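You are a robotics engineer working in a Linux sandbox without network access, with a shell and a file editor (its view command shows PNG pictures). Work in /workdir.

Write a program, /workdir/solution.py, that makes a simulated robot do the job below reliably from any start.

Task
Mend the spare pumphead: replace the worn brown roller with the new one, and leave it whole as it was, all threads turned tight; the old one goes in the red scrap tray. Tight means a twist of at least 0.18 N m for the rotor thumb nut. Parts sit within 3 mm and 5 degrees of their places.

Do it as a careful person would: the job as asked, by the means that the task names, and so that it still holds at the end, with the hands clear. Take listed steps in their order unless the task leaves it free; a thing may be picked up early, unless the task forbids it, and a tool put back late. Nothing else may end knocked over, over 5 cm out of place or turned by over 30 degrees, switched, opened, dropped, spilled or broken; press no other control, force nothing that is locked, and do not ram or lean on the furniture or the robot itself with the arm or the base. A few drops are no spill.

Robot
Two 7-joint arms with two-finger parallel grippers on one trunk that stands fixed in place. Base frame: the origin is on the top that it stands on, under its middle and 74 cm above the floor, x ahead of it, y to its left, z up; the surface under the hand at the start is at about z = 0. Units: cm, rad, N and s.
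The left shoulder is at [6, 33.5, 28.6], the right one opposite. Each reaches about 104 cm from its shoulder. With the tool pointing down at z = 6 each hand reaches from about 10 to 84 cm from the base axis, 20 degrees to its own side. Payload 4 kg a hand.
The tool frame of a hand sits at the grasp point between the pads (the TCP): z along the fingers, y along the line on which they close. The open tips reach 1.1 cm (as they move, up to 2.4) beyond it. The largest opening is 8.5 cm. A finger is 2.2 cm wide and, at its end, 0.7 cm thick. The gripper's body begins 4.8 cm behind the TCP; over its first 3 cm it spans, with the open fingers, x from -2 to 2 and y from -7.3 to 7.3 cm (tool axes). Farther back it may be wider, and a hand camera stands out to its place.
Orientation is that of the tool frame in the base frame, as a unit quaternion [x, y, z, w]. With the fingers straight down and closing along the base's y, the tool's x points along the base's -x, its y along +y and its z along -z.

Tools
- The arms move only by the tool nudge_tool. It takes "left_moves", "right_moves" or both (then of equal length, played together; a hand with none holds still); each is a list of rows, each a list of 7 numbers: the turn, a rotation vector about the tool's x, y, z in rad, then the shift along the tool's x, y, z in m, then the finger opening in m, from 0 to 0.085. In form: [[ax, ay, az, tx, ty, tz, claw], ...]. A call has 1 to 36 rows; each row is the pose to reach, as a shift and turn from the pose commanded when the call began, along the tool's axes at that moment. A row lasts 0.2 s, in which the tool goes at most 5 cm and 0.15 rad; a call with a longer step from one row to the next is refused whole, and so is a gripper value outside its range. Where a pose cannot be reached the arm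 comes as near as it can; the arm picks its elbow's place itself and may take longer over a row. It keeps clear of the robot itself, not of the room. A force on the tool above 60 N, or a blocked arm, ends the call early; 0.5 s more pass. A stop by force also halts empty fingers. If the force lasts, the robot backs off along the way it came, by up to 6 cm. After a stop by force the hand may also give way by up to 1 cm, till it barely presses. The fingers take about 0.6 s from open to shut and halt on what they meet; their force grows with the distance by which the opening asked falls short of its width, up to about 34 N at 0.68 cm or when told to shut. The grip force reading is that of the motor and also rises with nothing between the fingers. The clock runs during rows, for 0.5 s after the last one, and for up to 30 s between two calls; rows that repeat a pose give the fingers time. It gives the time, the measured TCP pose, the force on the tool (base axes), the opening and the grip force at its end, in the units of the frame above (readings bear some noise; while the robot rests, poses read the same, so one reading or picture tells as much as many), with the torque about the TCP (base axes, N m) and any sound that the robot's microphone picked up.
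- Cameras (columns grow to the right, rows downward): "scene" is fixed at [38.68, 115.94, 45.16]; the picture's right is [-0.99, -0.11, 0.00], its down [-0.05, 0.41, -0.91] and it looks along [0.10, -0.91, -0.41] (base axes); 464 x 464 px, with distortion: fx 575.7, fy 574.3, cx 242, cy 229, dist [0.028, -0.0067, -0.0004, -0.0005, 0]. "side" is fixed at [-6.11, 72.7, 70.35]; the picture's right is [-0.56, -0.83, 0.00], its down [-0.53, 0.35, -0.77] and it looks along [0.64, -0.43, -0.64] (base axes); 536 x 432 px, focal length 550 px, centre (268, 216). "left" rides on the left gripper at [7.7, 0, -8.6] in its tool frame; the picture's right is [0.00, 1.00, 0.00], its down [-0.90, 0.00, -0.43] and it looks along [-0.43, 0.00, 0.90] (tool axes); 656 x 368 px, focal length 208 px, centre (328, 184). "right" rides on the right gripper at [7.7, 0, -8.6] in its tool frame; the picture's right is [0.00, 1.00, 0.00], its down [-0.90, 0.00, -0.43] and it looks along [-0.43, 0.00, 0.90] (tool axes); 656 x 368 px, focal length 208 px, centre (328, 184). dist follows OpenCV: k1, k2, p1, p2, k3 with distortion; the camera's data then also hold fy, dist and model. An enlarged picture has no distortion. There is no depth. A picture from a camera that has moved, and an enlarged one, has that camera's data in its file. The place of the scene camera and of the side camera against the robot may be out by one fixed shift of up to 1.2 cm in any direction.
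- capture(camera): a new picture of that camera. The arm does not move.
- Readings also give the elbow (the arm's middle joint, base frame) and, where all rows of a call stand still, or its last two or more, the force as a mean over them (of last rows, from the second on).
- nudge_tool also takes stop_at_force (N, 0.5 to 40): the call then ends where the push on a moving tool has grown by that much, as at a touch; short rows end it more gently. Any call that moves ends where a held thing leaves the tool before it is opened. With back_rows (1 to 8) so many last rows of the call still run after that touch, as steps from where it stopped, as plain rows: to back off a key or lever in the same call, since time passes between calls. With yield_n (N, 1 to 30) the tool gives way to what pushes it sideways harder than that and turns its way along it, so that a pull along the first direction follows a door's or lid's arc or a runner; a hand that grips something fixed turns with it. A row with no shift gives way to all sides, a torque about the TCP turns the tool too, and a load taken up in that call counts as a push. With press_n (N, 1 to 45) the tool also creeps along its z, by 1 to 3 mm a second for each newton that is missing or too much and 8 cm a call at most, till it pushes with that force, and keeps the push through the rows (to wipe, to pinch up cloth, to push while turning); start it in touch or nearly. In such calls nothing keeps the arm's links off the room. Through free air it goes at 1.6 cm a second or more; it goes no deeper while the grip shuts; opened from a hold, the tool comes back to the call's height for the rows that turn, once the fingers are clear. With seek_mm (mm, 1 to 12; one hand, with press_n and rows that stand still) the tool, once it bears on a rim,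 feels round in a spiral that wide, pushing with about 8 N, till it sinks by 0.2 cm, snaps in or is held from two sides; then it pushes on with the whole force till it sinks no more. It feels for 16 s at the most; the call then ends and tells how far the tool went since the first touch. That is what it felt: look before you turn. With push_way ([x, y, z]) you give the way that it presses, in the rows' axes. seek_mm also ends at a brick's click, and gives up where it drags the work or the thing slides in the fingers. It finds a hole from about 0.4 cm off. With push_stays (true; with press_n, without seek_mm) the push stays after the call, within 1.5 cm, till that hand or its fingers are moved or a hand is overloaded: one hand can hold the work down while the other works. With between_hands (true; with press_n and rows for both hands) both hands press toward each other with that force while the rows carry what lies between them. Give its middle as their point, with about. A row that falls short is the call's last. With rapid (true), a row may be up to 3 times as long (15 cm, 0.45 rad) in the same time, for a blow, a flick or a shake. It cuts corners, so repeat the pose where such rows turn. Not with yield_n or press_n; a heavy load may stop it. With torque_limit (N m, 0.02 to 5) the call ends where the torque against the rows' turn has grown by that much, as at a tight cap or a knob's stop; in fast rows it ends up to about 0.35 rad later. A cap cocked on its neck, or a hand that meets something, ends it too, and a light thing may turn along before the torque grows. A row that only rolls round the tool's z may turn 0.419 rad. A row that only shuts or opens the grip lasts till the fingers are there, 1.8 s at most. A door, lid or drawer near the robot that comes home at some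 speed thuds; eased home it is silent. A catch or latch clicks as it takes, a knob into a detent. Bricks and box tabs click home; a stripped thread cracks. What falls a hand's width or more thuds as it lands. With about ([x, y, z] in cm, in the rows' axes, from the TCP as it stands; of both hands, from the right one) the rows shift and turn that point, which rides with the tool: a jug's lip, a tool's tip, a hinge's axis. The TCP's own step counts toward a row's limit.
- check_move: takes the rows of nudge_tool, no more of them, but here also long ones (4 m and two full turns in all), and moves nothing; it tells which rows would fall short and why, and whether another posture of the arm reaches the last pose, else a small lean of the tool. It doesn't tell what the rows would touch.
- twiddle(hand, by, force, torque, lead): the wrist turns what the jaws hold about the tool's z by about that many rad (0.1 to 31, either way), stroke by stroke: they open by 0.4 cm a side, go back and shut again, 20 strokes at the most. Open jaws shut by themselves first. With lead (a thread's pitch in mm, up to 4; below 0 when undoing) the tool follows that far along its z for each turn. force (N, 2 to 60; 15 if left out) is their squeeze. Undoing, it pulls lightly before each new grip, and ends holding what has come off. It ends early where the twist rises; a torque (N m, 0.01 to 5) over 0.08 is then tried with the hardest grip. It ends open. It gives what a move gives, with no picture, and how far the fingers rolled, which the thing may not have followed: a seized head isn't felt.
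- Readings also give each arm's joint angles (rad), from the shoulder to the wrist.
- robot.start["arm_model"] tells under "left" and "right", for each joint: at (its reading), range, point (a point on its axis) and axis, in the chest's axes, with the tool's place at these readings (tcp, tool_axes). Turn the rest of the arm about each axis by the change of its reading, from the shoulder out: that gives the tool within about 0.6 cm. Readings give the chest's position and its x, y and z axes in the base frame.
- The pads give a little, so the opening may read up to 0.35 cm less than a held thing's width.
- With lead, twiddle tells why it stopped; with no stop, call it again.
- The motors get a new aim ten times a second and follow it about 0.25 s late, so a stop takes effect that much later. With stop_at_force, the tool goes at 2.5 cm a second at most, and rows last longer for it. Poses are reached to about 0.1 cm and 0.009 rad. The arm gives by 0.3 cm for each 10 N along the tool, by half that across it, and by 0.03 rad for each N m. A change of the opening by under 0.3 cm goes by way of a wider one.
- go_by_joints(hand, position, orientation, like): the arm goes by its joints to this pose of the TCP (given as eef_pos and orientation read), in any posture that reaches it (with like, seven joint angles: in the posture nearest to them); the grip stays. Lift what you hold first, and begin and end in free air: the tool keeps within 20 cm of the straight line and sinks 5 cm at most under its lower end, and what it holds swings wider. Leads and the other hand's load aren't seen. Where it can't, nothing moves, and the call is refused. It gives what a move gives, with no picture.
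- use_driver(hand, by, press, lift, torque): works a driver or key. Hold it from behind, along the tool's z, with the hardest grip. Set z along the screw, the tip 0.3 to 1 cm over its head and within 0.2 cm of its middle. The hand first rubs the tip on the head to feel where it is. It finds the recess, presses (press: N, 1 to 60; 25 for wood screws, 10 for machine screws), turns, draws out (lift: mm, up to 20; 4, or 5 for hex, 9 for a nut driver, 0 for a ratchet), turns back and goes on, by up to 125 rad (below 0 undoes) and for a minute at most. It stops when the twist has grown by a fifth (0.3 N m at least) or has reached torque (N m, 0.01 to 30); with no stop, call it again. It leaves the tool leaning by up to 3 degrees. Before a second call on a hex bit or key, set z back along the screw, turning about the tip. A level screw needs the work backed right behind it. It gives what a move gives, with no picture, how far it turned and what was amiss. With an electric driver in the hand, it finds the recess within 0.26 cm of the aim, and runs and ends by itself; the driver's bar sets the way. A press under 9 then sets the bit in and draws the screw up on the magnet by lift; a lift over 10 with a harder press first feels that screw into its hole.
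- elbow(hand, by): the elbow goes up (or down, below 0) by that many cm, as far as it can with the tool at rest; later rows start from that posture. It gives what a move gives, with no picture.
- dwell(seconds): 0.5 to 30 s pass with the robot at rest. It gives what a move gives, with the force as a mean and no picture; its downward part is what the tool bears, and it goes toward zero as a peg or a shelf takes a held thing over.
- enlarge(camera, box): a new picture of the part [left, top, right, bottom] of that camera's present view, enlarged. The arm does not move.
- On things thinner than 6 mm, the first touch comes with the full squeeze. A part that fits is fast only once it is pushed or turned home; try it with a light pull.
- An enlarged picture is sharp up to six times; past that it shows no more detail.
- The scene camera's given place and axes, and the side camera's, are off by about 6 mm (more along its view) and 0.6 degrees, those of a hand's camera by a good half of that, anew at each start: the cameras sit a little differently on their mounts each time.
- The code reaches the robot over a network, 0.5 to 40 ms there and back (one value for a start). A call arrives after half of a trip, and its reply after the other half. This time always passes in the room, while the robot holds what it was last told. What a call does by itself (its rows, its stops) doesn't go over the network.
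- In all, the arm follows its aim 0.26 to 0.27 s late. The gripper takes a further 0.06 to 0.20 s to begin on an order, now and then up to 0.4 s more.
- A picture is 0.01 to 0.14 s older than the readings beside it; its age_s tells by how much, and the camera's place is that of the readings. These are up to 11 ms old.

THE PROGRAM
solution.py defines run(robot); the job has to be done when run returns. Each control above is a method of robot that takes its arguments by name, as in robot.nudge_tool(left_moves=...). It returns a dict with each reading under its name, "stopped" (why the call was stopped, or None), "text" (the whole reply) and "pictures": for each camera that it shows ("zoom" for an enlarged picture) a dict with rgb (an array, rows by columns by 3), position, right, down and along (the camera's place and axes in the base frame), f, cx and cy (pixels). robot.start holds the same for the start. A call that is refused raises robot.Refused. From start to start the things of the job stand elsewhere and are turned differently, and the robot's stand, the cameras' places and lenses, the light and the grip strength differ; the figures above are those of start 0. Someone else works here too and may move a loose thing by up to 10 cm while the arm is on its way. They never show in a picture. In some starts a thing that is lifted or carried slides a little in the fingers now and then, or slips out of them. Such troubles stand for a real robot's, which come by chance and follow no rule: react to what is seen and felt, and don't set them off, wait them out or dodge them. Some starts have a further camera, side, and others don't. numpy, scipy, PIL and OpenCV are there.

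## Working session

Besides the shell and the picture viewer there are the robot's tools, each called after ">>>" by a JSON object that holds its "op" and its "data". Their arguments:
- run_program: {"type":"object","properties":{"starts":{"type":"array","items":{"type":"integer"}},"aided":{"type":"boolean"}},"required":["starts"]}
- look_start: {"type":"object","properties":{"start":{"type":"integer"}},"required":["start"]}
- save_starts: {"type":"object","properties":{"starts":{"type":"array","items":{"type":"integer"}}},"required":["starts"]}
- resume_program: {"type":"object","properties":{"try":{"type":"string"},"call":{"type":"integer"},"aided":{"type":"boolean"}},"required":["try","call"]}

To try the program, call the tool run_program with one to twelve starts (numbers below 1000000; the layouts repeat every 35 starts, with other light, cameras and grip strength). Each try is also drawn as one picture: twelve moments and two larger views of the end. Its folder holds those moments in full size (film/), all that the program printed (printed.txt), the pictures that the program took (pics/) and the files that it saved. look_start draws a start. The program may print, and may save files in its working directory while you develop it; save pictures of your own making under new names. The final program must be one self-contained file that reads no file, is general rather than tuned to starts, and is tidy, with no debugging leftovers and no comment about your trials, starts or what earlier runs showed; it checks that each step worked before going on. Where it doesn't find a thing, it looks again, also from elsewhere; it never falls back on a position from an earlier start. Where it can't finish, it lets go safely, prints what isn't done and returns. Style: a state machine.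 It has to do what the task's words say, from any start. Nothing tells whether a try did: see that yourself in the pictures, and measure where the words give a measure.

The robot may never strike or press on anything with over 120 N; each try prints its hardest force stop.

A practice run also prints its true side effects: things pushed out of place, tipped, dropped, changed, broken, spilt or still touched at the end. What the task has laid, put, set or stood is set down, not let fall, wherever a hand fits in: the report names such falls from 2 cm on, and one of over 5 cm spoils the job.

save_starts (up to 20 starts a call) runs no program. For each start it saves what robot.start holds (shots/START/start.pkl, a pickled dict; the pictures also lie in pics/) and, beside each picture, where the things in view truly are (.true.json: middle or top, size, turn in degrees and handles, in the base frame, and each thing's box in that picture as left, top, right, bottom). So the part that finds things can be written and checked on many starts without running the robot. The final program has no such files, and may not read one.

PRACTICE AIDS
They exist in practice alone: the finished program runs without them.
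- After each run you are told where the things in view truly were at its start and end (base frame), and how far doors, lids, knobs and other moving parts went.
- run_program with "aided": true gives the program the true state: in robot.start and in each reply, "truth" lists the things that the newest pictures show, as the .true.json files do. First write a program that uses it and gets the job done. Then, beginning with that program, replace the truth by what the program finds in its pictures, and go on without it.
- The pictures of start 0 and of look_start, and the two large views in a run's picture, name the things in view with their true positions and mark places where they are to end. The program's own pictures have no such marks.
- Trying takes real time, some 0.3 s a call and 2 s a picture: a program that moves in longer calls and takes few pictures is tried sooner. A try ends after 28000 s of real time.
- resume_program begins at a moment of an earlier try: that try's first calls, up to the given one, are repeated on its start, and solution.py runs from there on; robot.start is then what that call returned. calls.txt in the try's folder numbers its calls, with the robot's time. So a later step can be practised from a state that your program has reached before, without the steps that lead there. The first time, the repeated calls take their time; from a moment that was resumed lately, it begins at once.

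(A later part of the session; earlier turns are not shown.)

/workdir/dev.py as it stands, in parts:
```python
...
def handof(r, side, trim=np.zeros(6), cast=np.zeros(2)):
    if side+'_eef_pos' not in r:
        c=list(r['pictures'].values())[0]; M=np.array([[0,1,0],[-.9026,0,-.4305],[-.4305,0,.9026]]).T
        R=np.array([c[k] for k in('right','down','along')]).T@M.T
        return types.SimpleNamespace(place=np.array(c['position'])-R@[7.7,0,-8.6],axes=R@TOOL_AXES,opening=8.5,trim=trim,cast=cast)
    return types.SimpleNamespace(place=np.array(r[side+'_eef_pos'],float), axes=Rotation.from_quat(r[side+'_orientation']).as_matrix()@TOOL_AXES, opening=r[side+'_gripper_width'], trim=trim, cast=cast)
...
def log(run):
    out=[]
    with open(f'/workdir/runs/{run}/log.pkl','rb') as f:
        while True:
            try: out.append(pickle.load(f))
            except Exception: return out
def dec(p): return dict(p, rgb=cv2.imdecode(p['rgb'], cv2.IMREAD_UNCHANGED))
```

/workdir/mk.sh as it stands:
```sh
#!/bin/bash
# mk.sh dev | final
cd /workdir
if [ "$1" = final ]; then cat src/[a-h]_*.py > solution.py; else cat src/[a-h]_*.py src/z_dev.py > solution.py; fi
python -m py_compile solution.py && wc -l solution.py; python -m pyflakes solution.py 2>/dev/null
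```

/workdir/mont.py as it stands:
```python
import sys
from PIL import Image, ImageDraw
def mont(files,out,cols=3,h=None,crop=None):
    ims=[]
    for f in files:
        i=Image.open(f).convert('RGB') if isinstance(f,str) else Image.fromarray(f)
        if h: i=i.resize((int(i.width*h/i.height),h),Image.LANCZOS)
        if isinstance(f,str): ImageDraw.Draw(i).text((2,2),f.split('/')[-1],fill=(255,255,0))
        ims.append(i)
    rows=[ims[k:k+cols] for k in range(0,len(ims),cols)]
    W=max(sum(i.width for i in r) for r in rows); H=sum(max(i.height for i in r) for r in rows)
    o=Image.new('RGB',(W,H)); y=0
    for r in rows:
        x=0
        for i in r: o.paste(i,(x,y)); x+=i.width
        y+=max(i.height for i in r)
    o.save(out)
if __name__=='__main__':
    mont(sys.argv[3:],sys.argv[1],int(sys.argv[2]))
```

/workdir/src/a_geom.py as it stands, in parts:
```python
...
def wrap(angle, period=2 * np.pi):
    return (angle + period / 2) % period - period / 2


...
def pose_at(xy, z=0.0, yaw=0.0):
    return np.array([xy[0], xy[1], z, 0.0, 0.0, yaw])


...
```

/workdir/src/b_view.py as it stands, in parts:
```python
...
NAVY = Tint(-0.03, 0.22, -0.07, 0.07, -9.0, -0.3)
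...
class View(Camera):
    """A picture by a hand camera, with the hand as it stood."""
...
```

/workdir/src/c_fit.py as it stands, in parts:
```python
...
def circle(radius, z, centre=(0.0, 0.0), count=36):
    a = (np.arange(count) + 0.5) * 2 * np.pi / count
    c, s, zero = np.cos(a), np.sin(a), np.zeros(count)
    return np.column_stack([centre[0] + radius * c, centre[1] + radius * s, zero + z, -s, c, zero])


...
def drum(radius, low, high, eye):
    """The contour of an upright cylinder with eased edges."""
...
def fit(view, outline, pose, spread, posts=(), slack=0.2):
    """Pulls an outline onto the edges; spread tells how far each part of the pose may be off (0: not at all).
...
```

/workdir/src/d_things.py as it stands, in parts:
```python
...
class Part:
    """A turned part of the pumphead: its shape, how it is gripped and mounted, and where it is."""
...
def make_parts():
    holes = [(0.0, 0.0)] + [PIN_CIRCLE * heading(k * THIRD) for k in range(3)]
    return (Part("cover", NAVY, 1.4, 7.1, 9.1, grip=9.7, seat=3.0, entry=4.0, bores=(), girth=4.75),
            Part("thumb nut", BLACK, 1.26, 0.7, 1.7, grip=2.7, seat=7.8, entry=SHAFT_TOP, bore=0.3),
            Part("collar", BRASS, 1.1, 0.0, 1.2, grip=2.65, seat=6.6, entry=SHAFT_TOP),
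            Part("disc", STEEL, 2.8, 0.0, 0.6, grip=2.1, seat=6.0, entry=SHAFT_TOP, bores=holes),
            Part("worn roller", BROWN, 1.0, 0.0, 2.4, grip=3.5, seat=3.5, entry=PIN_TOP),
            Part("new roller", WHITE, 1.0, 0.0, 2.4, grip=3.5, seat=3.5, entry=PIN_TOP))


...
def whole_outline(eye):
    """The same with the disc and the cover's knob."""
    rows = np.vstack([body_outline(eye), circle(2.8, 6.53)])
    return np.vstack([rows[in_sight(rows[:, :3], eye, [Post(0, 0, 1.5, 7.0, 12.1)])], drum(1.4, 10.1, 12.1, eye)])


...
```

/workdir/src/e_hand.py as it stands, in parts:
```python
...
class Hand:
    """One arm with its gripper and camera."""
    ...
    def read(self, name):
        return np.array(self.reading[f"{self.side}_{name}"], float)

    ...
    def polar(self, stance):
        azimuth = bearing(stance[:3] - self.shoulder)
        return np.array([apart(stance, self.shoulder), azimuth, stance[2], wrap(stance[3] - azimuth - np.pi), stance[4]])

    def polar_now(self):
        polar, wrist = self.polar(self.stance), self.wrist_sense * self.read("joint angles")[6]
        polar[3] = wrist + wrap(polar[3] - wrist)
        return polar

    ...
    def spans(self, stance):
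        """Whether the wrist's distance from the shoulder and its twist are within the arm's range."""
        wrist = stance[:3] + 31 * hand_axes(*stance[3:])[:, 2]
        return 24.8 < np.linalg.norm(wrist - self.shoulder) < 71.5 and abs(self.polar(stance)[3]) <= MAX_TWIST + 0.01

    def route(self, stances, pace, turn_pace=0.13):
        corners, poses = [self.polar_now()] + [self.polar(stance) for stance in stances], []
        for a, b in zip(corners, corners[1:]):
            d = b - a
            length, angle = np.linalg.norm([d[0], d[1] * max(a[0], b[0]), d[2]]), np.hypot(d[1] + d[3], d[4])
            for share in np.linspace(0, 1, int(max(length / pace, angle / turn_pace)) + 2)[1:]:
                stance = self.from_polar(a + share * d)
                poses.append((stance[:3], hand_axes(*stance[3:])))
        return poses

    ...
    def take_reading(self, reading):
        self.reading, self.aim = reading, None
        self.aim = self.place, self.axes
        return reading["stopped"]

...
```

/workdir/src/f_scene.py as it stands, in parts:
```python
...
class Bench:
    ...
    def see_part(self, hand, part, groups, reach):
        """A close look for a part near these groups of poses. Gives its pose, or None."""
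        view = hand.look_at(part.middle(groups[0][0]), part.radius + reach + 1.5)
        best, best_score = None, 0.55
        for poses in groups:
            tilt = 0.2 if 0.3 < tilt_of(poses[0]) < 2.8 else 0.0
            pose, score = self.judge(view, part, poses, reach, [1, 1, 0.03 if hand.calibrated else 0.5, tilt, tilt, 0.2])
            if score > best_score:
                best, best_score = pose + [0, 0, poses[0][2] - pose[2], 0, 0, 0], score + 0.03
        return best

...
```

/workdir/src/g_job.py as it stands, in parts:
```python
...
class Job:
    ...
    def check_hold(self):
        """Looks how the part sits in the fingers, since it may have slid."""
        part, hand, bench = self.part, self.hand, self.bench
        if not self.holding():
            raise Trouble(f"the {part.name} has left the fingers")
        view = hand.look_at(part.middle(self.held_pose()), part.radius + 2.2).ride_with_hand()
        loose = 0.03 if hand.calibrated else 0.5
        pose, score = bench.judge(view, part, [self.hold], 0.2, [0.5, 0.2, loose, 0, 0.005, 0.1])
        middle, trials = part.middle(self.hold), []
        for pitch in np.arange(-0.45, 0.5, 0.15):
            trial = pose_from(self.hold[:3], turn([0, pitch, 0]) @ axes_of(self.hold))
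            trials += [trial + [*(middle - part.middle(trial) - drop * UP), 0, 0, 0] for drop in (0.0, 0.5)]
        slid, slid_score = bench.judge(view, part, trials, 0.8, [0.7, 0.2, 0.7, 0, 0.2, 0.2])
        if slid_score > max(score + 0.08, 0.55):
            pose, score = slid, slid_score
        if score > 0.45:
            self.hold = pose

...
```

```bash
cd /workdir && cat > t7.py <<'EOF'
from dev import *
for run,side,rng in (('012_start23','left',range(55,95)),):
    L=log(run)
    st=dict(L[0][2]); st['pictures']={k:dec(p) for k,p in st['pictures'].items()}
    h=Hand(types.SimpleNamespace(start=st),side); print(h.wrist_sense, st['arm_model'][side]['range'])
    for i in rng:
        name,kw,r=L[i]
        if name in('check_move',): 
            if i in(72,89): print(np.array(kw[side+'_moves'])[:,2])
            continue
        if side+'_eef_pos' in r and name not in('enlarge','capture'):
            h.take_reading(dict(r,stopped=None)); print(i,name,kw.get('by',''),r['time'],h.polar_now(),r[side+'_joint angles'],r[side+'_elbow'],[v for k,v in r.items() if 'allow' in k])
    print([L[i][2]['text'] for i in rng if L[i][0]=='twiddle'][-1])
EOF
python t7.py | cut -c1-260
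```

```text
-1.0 [[-3.05433, 3.05433], [-2.19911, 2.19911], [-3.05433, 3.05433], [0.03491, 2.53073], [-3.05433, 3.05433], [-2.04204, 2.04204], [-3.05433, 3.05433]]
55 nudge_tool  55.7 [24.571 -0.011 16.03   0.089 -0.004] [0.241, 0.086, 0.251, 2.332, -0.03, 0.73, -0.047] [9.65, 32.55, 70.48] [[3.142, -3.142]]
56 nudge_tool  56.6 [24.712 -0.014 13.53   0.092 -0.004] [0.229, 0.157, 0.246, 2.374, -0.061, 0.621, -0.014] [12.87, 32.21, 70.18] [[4.887, -4.712]]
57 nudge_tool  58.8 [24.784 -0.019 10.46   0.097 -0.004] [0.202, 0.25, 0.223, 2.421, -0.113, 0.483, 0.037] [16.4, 31.47, 69.32] [[4.887, -4.712]]
58 nudge_tool  61.3 [24.744 -0.018 10.36  -1.193  0.002] [-0.096, 0.255, -0.126, 2.419, 0.065, 0.466, 1.129] [16.41, 34.68, 69.28] [[3.665, -6.109]]
59 nudge_tool  62.0 [24.762 -0.012 10.41  -1.198  0.002] [-0.101, 0.255, -0.124, 2.419, 0.063, 0.468, 1.134] [16.41, 34.68, 69.28] [[3.665, -6.109]]
60 nudge_tool  62.8 [24.702 -0.013 10.52  -1.202  0.001] [-0.105, 0.253, -0.127, 2.414, 0.063, 0.48, 1.141] [16.51, 34.34, 69.64] [[3.665, -6.109]]
61 twiddle -31 126.0 [24.702 -0.013 10.74   4.197  0.   ] [1.051, 0.634, 1.525, 2.449, -0.883, 0.88, -3.063] [19.79, 11.5, 62.26] []
62 nudge_tool  130.9 [24.763 -0.016 10.81   1.371 -0.003] [0.625, 0.278, 0.75, 2.431, -0.377, 0.536, -0.923] [16.18, 26.35, 68.86] [[6.283, -3.491]]
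63 nudge_tool  135.4 [24.663 -0.017 10.75  -1.196 -0.003] [0.051, 0.239, 0.044, 2.416, -0.016, 0.489, 1.218] [15.97, 33.09, 69.75] [[3.665, -6.109]]
64 nudge_tool  136.2 [24.673 -0.017 10.76  -1.193 -0.003] [0.051, 0.237, 0.044, 2.416, -0.017, 0.49, 1.218] [15.97, 33.09, 69.75] [[3.665, -6.109]]
65 nudge_tool  136.9 [24.662 -0.013 10.74  -1.197 -0.003] [0.047, 0.237, 0.044, 2.416, -0.017, 0.49, 1.222] [16.04, 32.97, 69.37] [[3.665, -6.109]]
66 twiddle -31 199.8 [24.773 -0.015 10.97   4.213  0.003] [1.059, 0.656, 1.56, 2.443, -0.89, 0.916, -3.056] [19.68, 10.83, 61.77] []
67 nudge_tool  204.7 [24.672 -0.014 10.91   1.379  0.004] [0.653, 0.278, 0.778, 2.431, -0.374, 0.543, -0.935] [15.97, 26.44, 68.99] [[6.283, -3.491]]
68 nudge_tool  209.2 [24.632 -0.013 10.93  -1.199  0.001] [0.129, 0.229, 0.14, 2.419, -0.063, 0.494, 1.276] [15.76, 32.13, 69.6] [[3.665, -6.109]]
69 nudge_tool  210.0 [24.642 -0.013 10.93  -1.198 -0.002] [0.129, 0.229, 0.14, 2.419, -0.063, 0.494, 1.274] [15.76, 32.13, 69.6] [[3.665, -6.109]]
70 twiddle -31 238.6 [24.732 -0.013 11.57   4.214  0.002] [1.086, 0.745, 1.67, 2.431, -0.904, 1.033, -3.002] [20.56, 8.16, 59.22] []
71 nudge_tool  239.5 [24.701 -0.009 12.21   4.21   0.002] [1.094, 0.791, 1.74, 2.421, -0.901, 1.105, -2.969] [20.78, 6.37, 57.95] [[6.283, -0.698]]
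[ 0.449  0.898  1.346  1.795  2.244  2.693  3.142  3.59   4.039  4.488  4.937  5.386  5.834  0.    -0.407 -0.814 -1.222 -1.629 -2.036 -2.443 -2.851 -3.258 -3.665 -3.665]
[ 0.449  0.898  1.346  1.795  2.244  2.693  3.142  3.59   4.039  4.488  4.937  5.386  5.834  0.    -0.445 -0.89  -1.335 -1.78  -2.225 -2.67  -3.115 -3.56  -4.006 -4.451
 -4.451]
91 nudge_tool  244.7 [24.782 -0.014 13.9    1.396  0.002] [0.944, 0.222, 1.107, 2.389, -0.321, 0.674, -0.977] [12.46, 25.62, 69.45] [[4.363, -3.491]]
92 nudge_tool  249.6 [24.772 -0.012 15.71  -1.427  0.002] [0.485, 0.096, 0.525, 2.346, -0.075, 0.71, 1.536] [10.06, 31.66, 70.31] [[1.571, -6.283]]
93 nudge_tool  252.4 [41.745 -0.08  16.02  -2.258  0.003] [0.367, 0.44, 0.405, 1.841, -0.222, 0.904, 2.48] [23.25, 27.21, 66.42] [[1.92, -6.283]]
time: 238.6
left_eef_pos: [30.73, 32.67, 11.57]
left_orientation: [-0.505, 0.863, 0.0, -0.001]
left_ft_force: [-0.7, 0.0, 0.0]
left_torque: [-0.02, -0.01, 0.0]
left_gripper_width: 2.59
left_gripper_force: 37.7
left_joint angles: [1.086, 0.745, 1.67, 2.431, -0.904, 1.033, -3.002]
left_elbow: [20.56, 8.16, 59.22]
right_eef_pos: [26.26, -10.77, 50.97]
right_orientation: [0.0, 1.0, 0.0, 0.0]
right_ft_force: [0.4, 0.0, 0.5]
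right_torque: [0.0, 0.0, 0.0]
right_gripper_width: 8.51
right_gripper_force: 0.0
right_joint angles: [0.775, 0.019, -0.054, 1.185, 0.002, 1.937, 2.313]
right_elbow: [6.99, -32.78, 70.91]
chest position: [-0.0, -0.0, 28.59]
chest axes: [[1.0, 0.0, 0.0], [0.0, 1.0, 0.0], [0.0, 0.0, 1.0]]
fingers rolled: -8.552
strokes: 3
stopped: it has come off its thread and is still held
```

```bash
cd /workdir && grep -n "cover" runs/012_start5/notes.txt | cut -c1-170 | head -14; cat > t7.py <<'EOF'
from dev import *
L=log('012_start5'); ims=[]
idx=[i for i,(n,k,r) in enumerate(L) if n=='enlarge']
print(idx)
EOF
python t7.py; grep -n "place_head" runs/012_start5/notes.txt | head -2
```

```text
1:   1    0.0 == survey cover left
4:  12    7.8 == calibrate cover left
11:  29   27.6 == reach_mounted cover right
14:  36   35.4 == lift cover right
15:  37   36.9 == set_aside cover right
17:  40   39.4    judge cover 1 [-0.28  0.19 -9.63  0.   -0.    2.77] 0.63 d [-0.11  0.19 -0.    0.   -0.    0.  ]
18:  40   39.4    judge cover 14 [ 0.81  0.16 -9.64  0.   -0.13  2.77] 0.81 d 
21:  46   47.3    judge cover 1 [ 38.91 -49.36  -0.     0.     0.    -0.8 ] 0.66 d [-0.09 -0.36 -0.    0.    0.    0.  ]
22:  46   47.3    judge cover 20 [ 32.92 -42.39   1.4    1.24   0.93   0.  ] 0.27 d 
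35:  87  264.7 == recover thumb nut right
193: 336  715.4 == reach_loose cover right
195: 339  717.8    judge cover 1 [ 38.87 -49.37  -0.     0.     0.    -0.8 ] 0.67 d [-0.04 -0.01 -0.    0.    0.    0.  ]
196: 343  720.6    judge cover 1 [ 38.86 -49.38  -0.     0.     0.    -0.8 ] 0.69 d [-0.   -0.01 -0.    0.    0.    0.  ]
197: 347  725.7 == lift cover right
[8, 14, 17, 20, 22, 24, 28, 30, 39, 45, 47, 92, 94, 105, 111, 113, 114, 126, 132, 134, 136, 149, 155, 158, 162, 170, 171, 181, 184, 188, 194, 195, 204, 207, 211, 217, 218, 227, 231, 235, 245, 251, 254, 258, 265, 266, 270, 276, 280, 284, 294, 300, 303, 307, 314, 315, 335, 338, 342, 349, 350, 353, 359, 362, 366, 373, 374, 377, 383, 386, 390, 396, 397, 400, 406, 409, 413, 419, 420, 423, 429, 432, 436, 442, 443, 451]
8:  25   26.0    place_head [ 45.19 -29.37   0.     0.     0.    -0.27] [[0.062, -0.055, 0.15, 0.001, -0.001, -0.0]]
```

```bash
cd /workdir && cat > t7.py <<'EOF'
from dev import *
L=log('012_start5'); ims=[]
for i in (28,39,45,338,342,349):
    r=L[i][2]; p=dec(r['pictures']['zoom']); ims.append(p['rgb'][:, (p['rgb'].shape[1]-p['rgb'].shape[0])//2:][:, :p['rgb'].shape[0]])
    print(i,p['rgb'].shape,p['f'],L[i][1],[ (t['name'],t['centre'],t.get('turn')) for t in r.get('truth',[]) if 'cover' in t['name'] and 'centre' in t])
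mont(ims,'view/a.png',3,400)
print([t for t in L[338][2]['truth'] if 'cover' in t['name']])
EOF
python t7.py; cat mont.py
```

```text
28 (368, 656, 3) 1276.8 {'camera': 'right', 'box': [149, 125, 209, 185]} [('clear rotor cover', [45.3, -29.3, 7.6], None)]
39 (368, 656, 3) 633.1 {'camera': 'right', 'box': [267, 166, 388, 287]} [('clear rotor cover', [39.2, -49.1, 16.6], None)]
45 (368, 656, 3) 696.4 {'camera': 'right', 'box': [274, 139, 384, 249]} [('clear rotor cover', [39.0, -49.3, 4.6], None)]
338 (368, 656, 3) 684.0 {'camera': 'right', 'box': [274, 126, 386, 238]} [('clear rotor cover', [39.0, -49.3, 4.6], None)]
342 (368, 656, 3) 715.9 {'camera': 'right', 'box': [275, 148, 381, 255]} [('clear rotor cover', [39.0, -49.3, 4.6], None)]
349 (368, 656, 3) 593.8 {'camera': 'right', 'box': [262, 82, 391, 211]} [('clear rotor cover', [45.1, -29.3, 16.6], None)]
[{'name': 'clear rotor cover', 'centre': [39.0, -49.3, 4.6], 'size': [9.5, 9.5, 9.1], 'yaw': 127.0, 'tilt': 0, 'foot_top_z': [0.0, 9.1]}]
import sys
from PIL import Image, ImageDraw
def mont(files,out,cols=3,h=None,crop=None):
    ims=[]
    for f in files:
        i=Image.open(f).convert('RGB') if isinstance(f,str) else Image.fromarray(f)
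        if h: i=i.resize((int(i.width*h/i.height),h),Image.LANCZOS)
        if isinstance(f,str): ImageDraw.Draw(i).text((2,2),f.split('/')[-1],fill=(255,255,0))
        ims.append(i)
    rows=[ims[k:k+cols] for k in range(0,len(ims),cols)]
    W=max(sum(i.width for i in r) for r in rows); H=sum(max(i.height for i in r) for r in rows)
    o=Image.new('RGB',(W,H)); y=0
    for r in rows:
        x=0
        for i in r: o.paste(i,(x,y)); x+=i.width
        y+=max(i.height for i in r)
    o.save(out)
if __name__=='__main__':
    mont(sys.argv[3:],sys.argv[1],int(sys.argv[2]))
```

View /workdir/view/a.png

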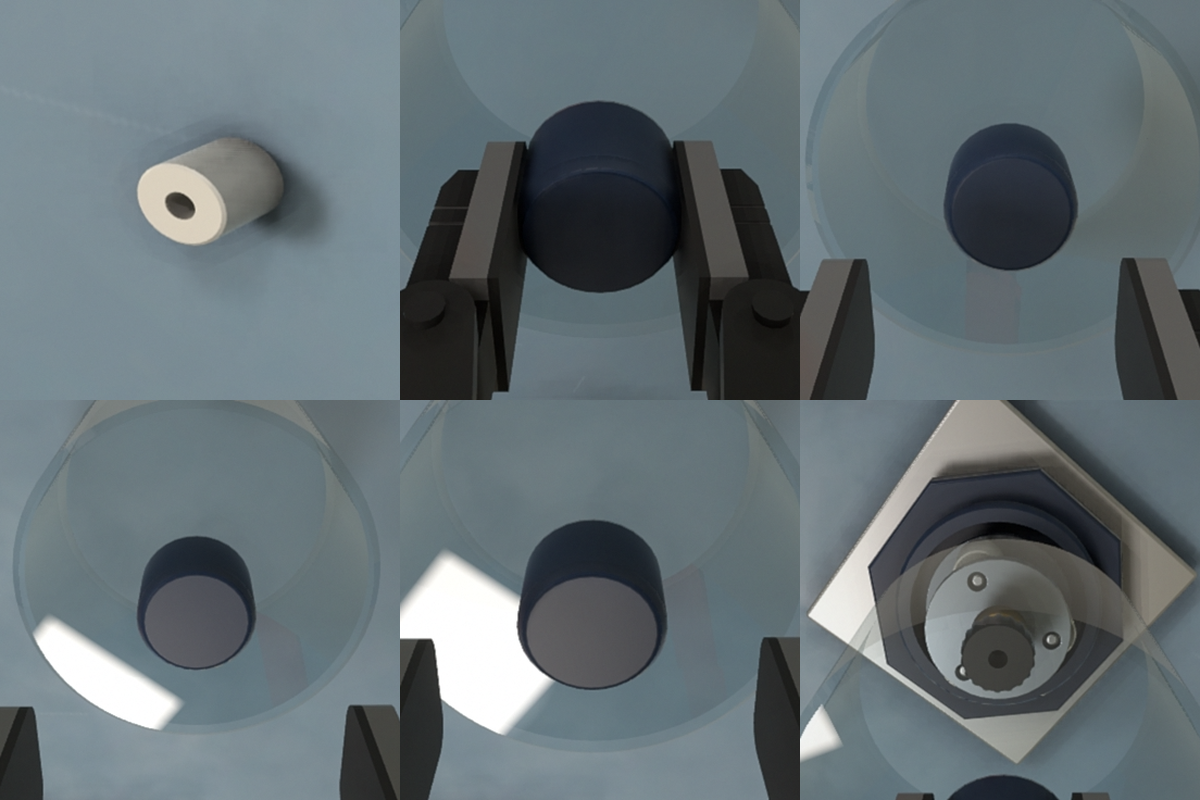

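```bash
cd /workdir && cat > t7.py <<'EOF'
from dev import *
import itertools
L=log('012_start5'); trim=np.array([0.062, -0.055, 0.15, 0.001, -0.001, -0.0])
V={i:View(dec(L[i][2]['pictures']['zoom']),handof(L[i][2],'right',trim)) for i in (39,45,338,342,350)}
for R,lo,hi in itertools.product((1.4,1.43),(7.1,7.2,7.3),(9.1,9.0,8.9)):
    o=lambda eye: drum(R,lo,hi,eye); out=[]
    for i in (45,338,342):
        p,s=fit(V[i],o,pose_at((38.9,-49.37)),[1,1,0,0,0,0]); out.append((p[:2].round(2).tolist(),round(s,2)))
    v=V[39]; p,s=fit(v,o,pose_at(v.hand_place,v.hand_place[2]-9.65),[1,1,0.02,0,0,0]); out.append((((p[:3]-v.hand_place)@v.hand_axes).round(2).tolist(),round(s,2)))
    print(R,lo,hi,out)
for name,(r,z) in dict(top=(4.75,7.1),top2=(4.7,7.05),topin=(4.45,6.85),bot=(4.75,0),botin=(4.45,0),botin2=(4.5,0)).items():
    o=lambda eye: circle(r,z,count=72)
    print(name,[(lambda p,s:(p[:3].round(2).tolist(),round(s,2)))(*fit(V[i],o,pose_at((38.9,-49.37)),[1,1,0.3,0,0,0])) for i in (45,338,342)])
EOF
python t7.py
```

```text
1.4 7.1 9.1 [([38.91, -49.36], 0.66), ([38.86, -49.37], 0.69), ([38.86, -49.38], 0.67), ([0.05, 0.03, -9.65], 0.2)]
1.4 7.1 9.0 [([38.92, -49.37], 0.96), ([38.87, -49.37], 1.0), ([38.87, -49.38], 0.98), ([-0.27, 0.03, -9.65], 0.74)]
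1.4 7.1 8.9 [([38.9, -49.36], 1.0), ([38.87, -49.36], 0.98), ([38.88, -49.38], 0.98), ([-0.11, 0.02, -9.65], 0.61)]
1.4 7.2 9.1 [([38.93, -49.37], 0.71), ([38.86, -49.41], 0.93), ([38.85, -49.43], 0.91), ([0.05, 0.04, -9.65], 0.21)]
1.4 7.2 9.0 [([38.93, -49.37], 1.0), ([38.87, -49.4], 1.0), ([38.86, -49.42], 1.0), ([-0.21, 0.03, -9.65], 0.59)]
1.4 7.2 8.9 [([38.93, -49.37], 0.89), ([38.87, -49.4], 0.97), ([38.86, -49.42], 0.91), ([-0.11, 0.03, -9.65], 0.6)]
1.4 7.3 9.1 [([38.96, -49.38], 0.78), ([38.86, -49.44], 1.0), ([38.85, -49.47], 0.89), ([0.0, 0.03, -9.65], 0.16)]
1.4 7.3 9.0 [([38.95, -49.38], 0.95), ([38.86, -49.44], 0.97), ([38.85, -49.47], 0.87), ([-0.21, 0.03, -9.65], 0.63)]
1.4 7.3 8.9 [([38.96, -49.38], 0.86), ([38.88, -49.31], 0.71), ([38.87, -49.31], 0.7), ([-0.11, 0.02, -9.65], 0.61)]
1.43 7.1 9.1 [([38.88, -49.35], 0.42), ([38.87, -49.33], 0.38), ([38.87, -49.35], 0.44), ([0.06, 0.0, -9.65], 0.22)]
1.43 7.1 9.0 [([38.88, -49.34], 0.44), ([38.87, -49.33], 0.44), ([38.87, -49.35], 0.44), ([-0.04, 0.02, -9.65], 0.3)]
1.43 7.1 8.9 [([38.88, -49.34], 0.58), ([38.87, -49.33], 0.71), ([38.86, -49.35], 0.75), ([-0.15, 0.03, -9.65], 0.61)]
1.43 7.2 9.1 [([38.9, -49.35], 0.37), ([38.87, -49.37], 0.39), ([38.86, -49.39], 0.37), ([0.02, 0.02, -9.65], 0.23)]
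1.43 7.2 9.0 [([38.9, -49.35], 0.41), ([38.86, -49.37], 0.69), ([38.84, -49.4], 0.72), ([-0.03, 0.02, -9.65], 0.28)]
1.43 7.2 8.9 [([38.91, -49.35], 0.76), ([38.87, -49.36], 0.78), ([38.87, -49.39], 0.78), ([-0.13, 0.03, -9.65], 0.57)]
1.43 7.3 9.1 [([38.92, -49.36], 0.39), ([38.91, -49.45], 0.56), ([38.91, -49.48], 0.56), ([0.05, 0.0, -9.65], 0.2)]
1.43 7.3 9.0 [([38.94, -49.41], 0.61), ([38.87, -49.4], 0.74), ([38.85, -49.43], 0.74), ([0.04, 0.04, -9.65], 0.28)]
1.43 7.3 8.9 [([38.92, -49.36], 0.74), ([38.86, -49.4], 0.76), ([38.86, -49.43], 0.76), ([-0.14, 0.03, -9.65], 0.62)]
top [([38.82, -49.32, -0.4], 0.54), ([38.88, -49.25, -0.41], 0.76), ([38.88, -49.28, -0.38], 0.71)]
top2 [([38.87, -49.35, -0.17], 0.54), ([38.87, -49.33, -0.18], 0.75), ([38.87, -49.36, -0.18], 0.71)]
topin [([38.85, -49.34, -0.18], 0.58), ([38.88, -49.28, -0.2], 0.49), ([38.88, -49.31, -0.15], 0.48)]
bot [([38.89, -49.31, -0.08], 0.19), ([38.86, -49.3, -0.16], 0.21), ([38.86, -49.36, -0.13], 0.13)]
botin [([38.84, -49.33, -0.2], 0.42), ([38.88, -49.31, -0.16], 0.34), ([38.88, -49.31, -0.16], 0.41)]
botin2 [([38.79, -49.31, -0.43], 0.42), ([38.9, -49.44, -0.05], 0.3), ([38.88, -49.26, -0.35], 0.41)]
```

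```bash
cd /workdir && python - <<'EOF'
import re
def sub(f,a,b,n=1):
    s=open(f).read(); assert s.count(a)>=1,(f,a); open(f,'w').write(s.replace(a,b) if n==0 else s.replace(a,b,n))
sub('src/d_things.py','Part("cover", NAVY, 1.4, 7.1, 9.1','Part("cover", NAVY, 1.4, 7.15, 8.95')
sub('src/d_things.py','drum(1.4, 10.1, 12.1, eye)','drum(1.4, 10.15, 11.95, eye)')
sub('src/e_hand.py','return 24.8 < np','return 24.0 < np')
sub('src/e_hand.py','''        corners, poses = [self.polar_now()] + [self.polar(stance) for stance in stances], []
''','''        corners, poses = [self.polar_now()], []
        for stance in stances:
            corner = self.polar(stance)
            if abs(wrap(corner[3] - corners[-1][3])) < 0.01:
                corner[3] = corners[-1][3]
            corners.append(corner)
''')
sub('src/f_scene.py','best, best_score = None, 0.55','best, best_score = None, 0.68')
sub('src/g_job.py','if slid_score > max(score + 0.08, 0.55):','if slid_score > max(score + 0.08, 0.55) and part is not bench.cover:')
EOF
./mk.sh dev
```

```text
1418 solution.py
```

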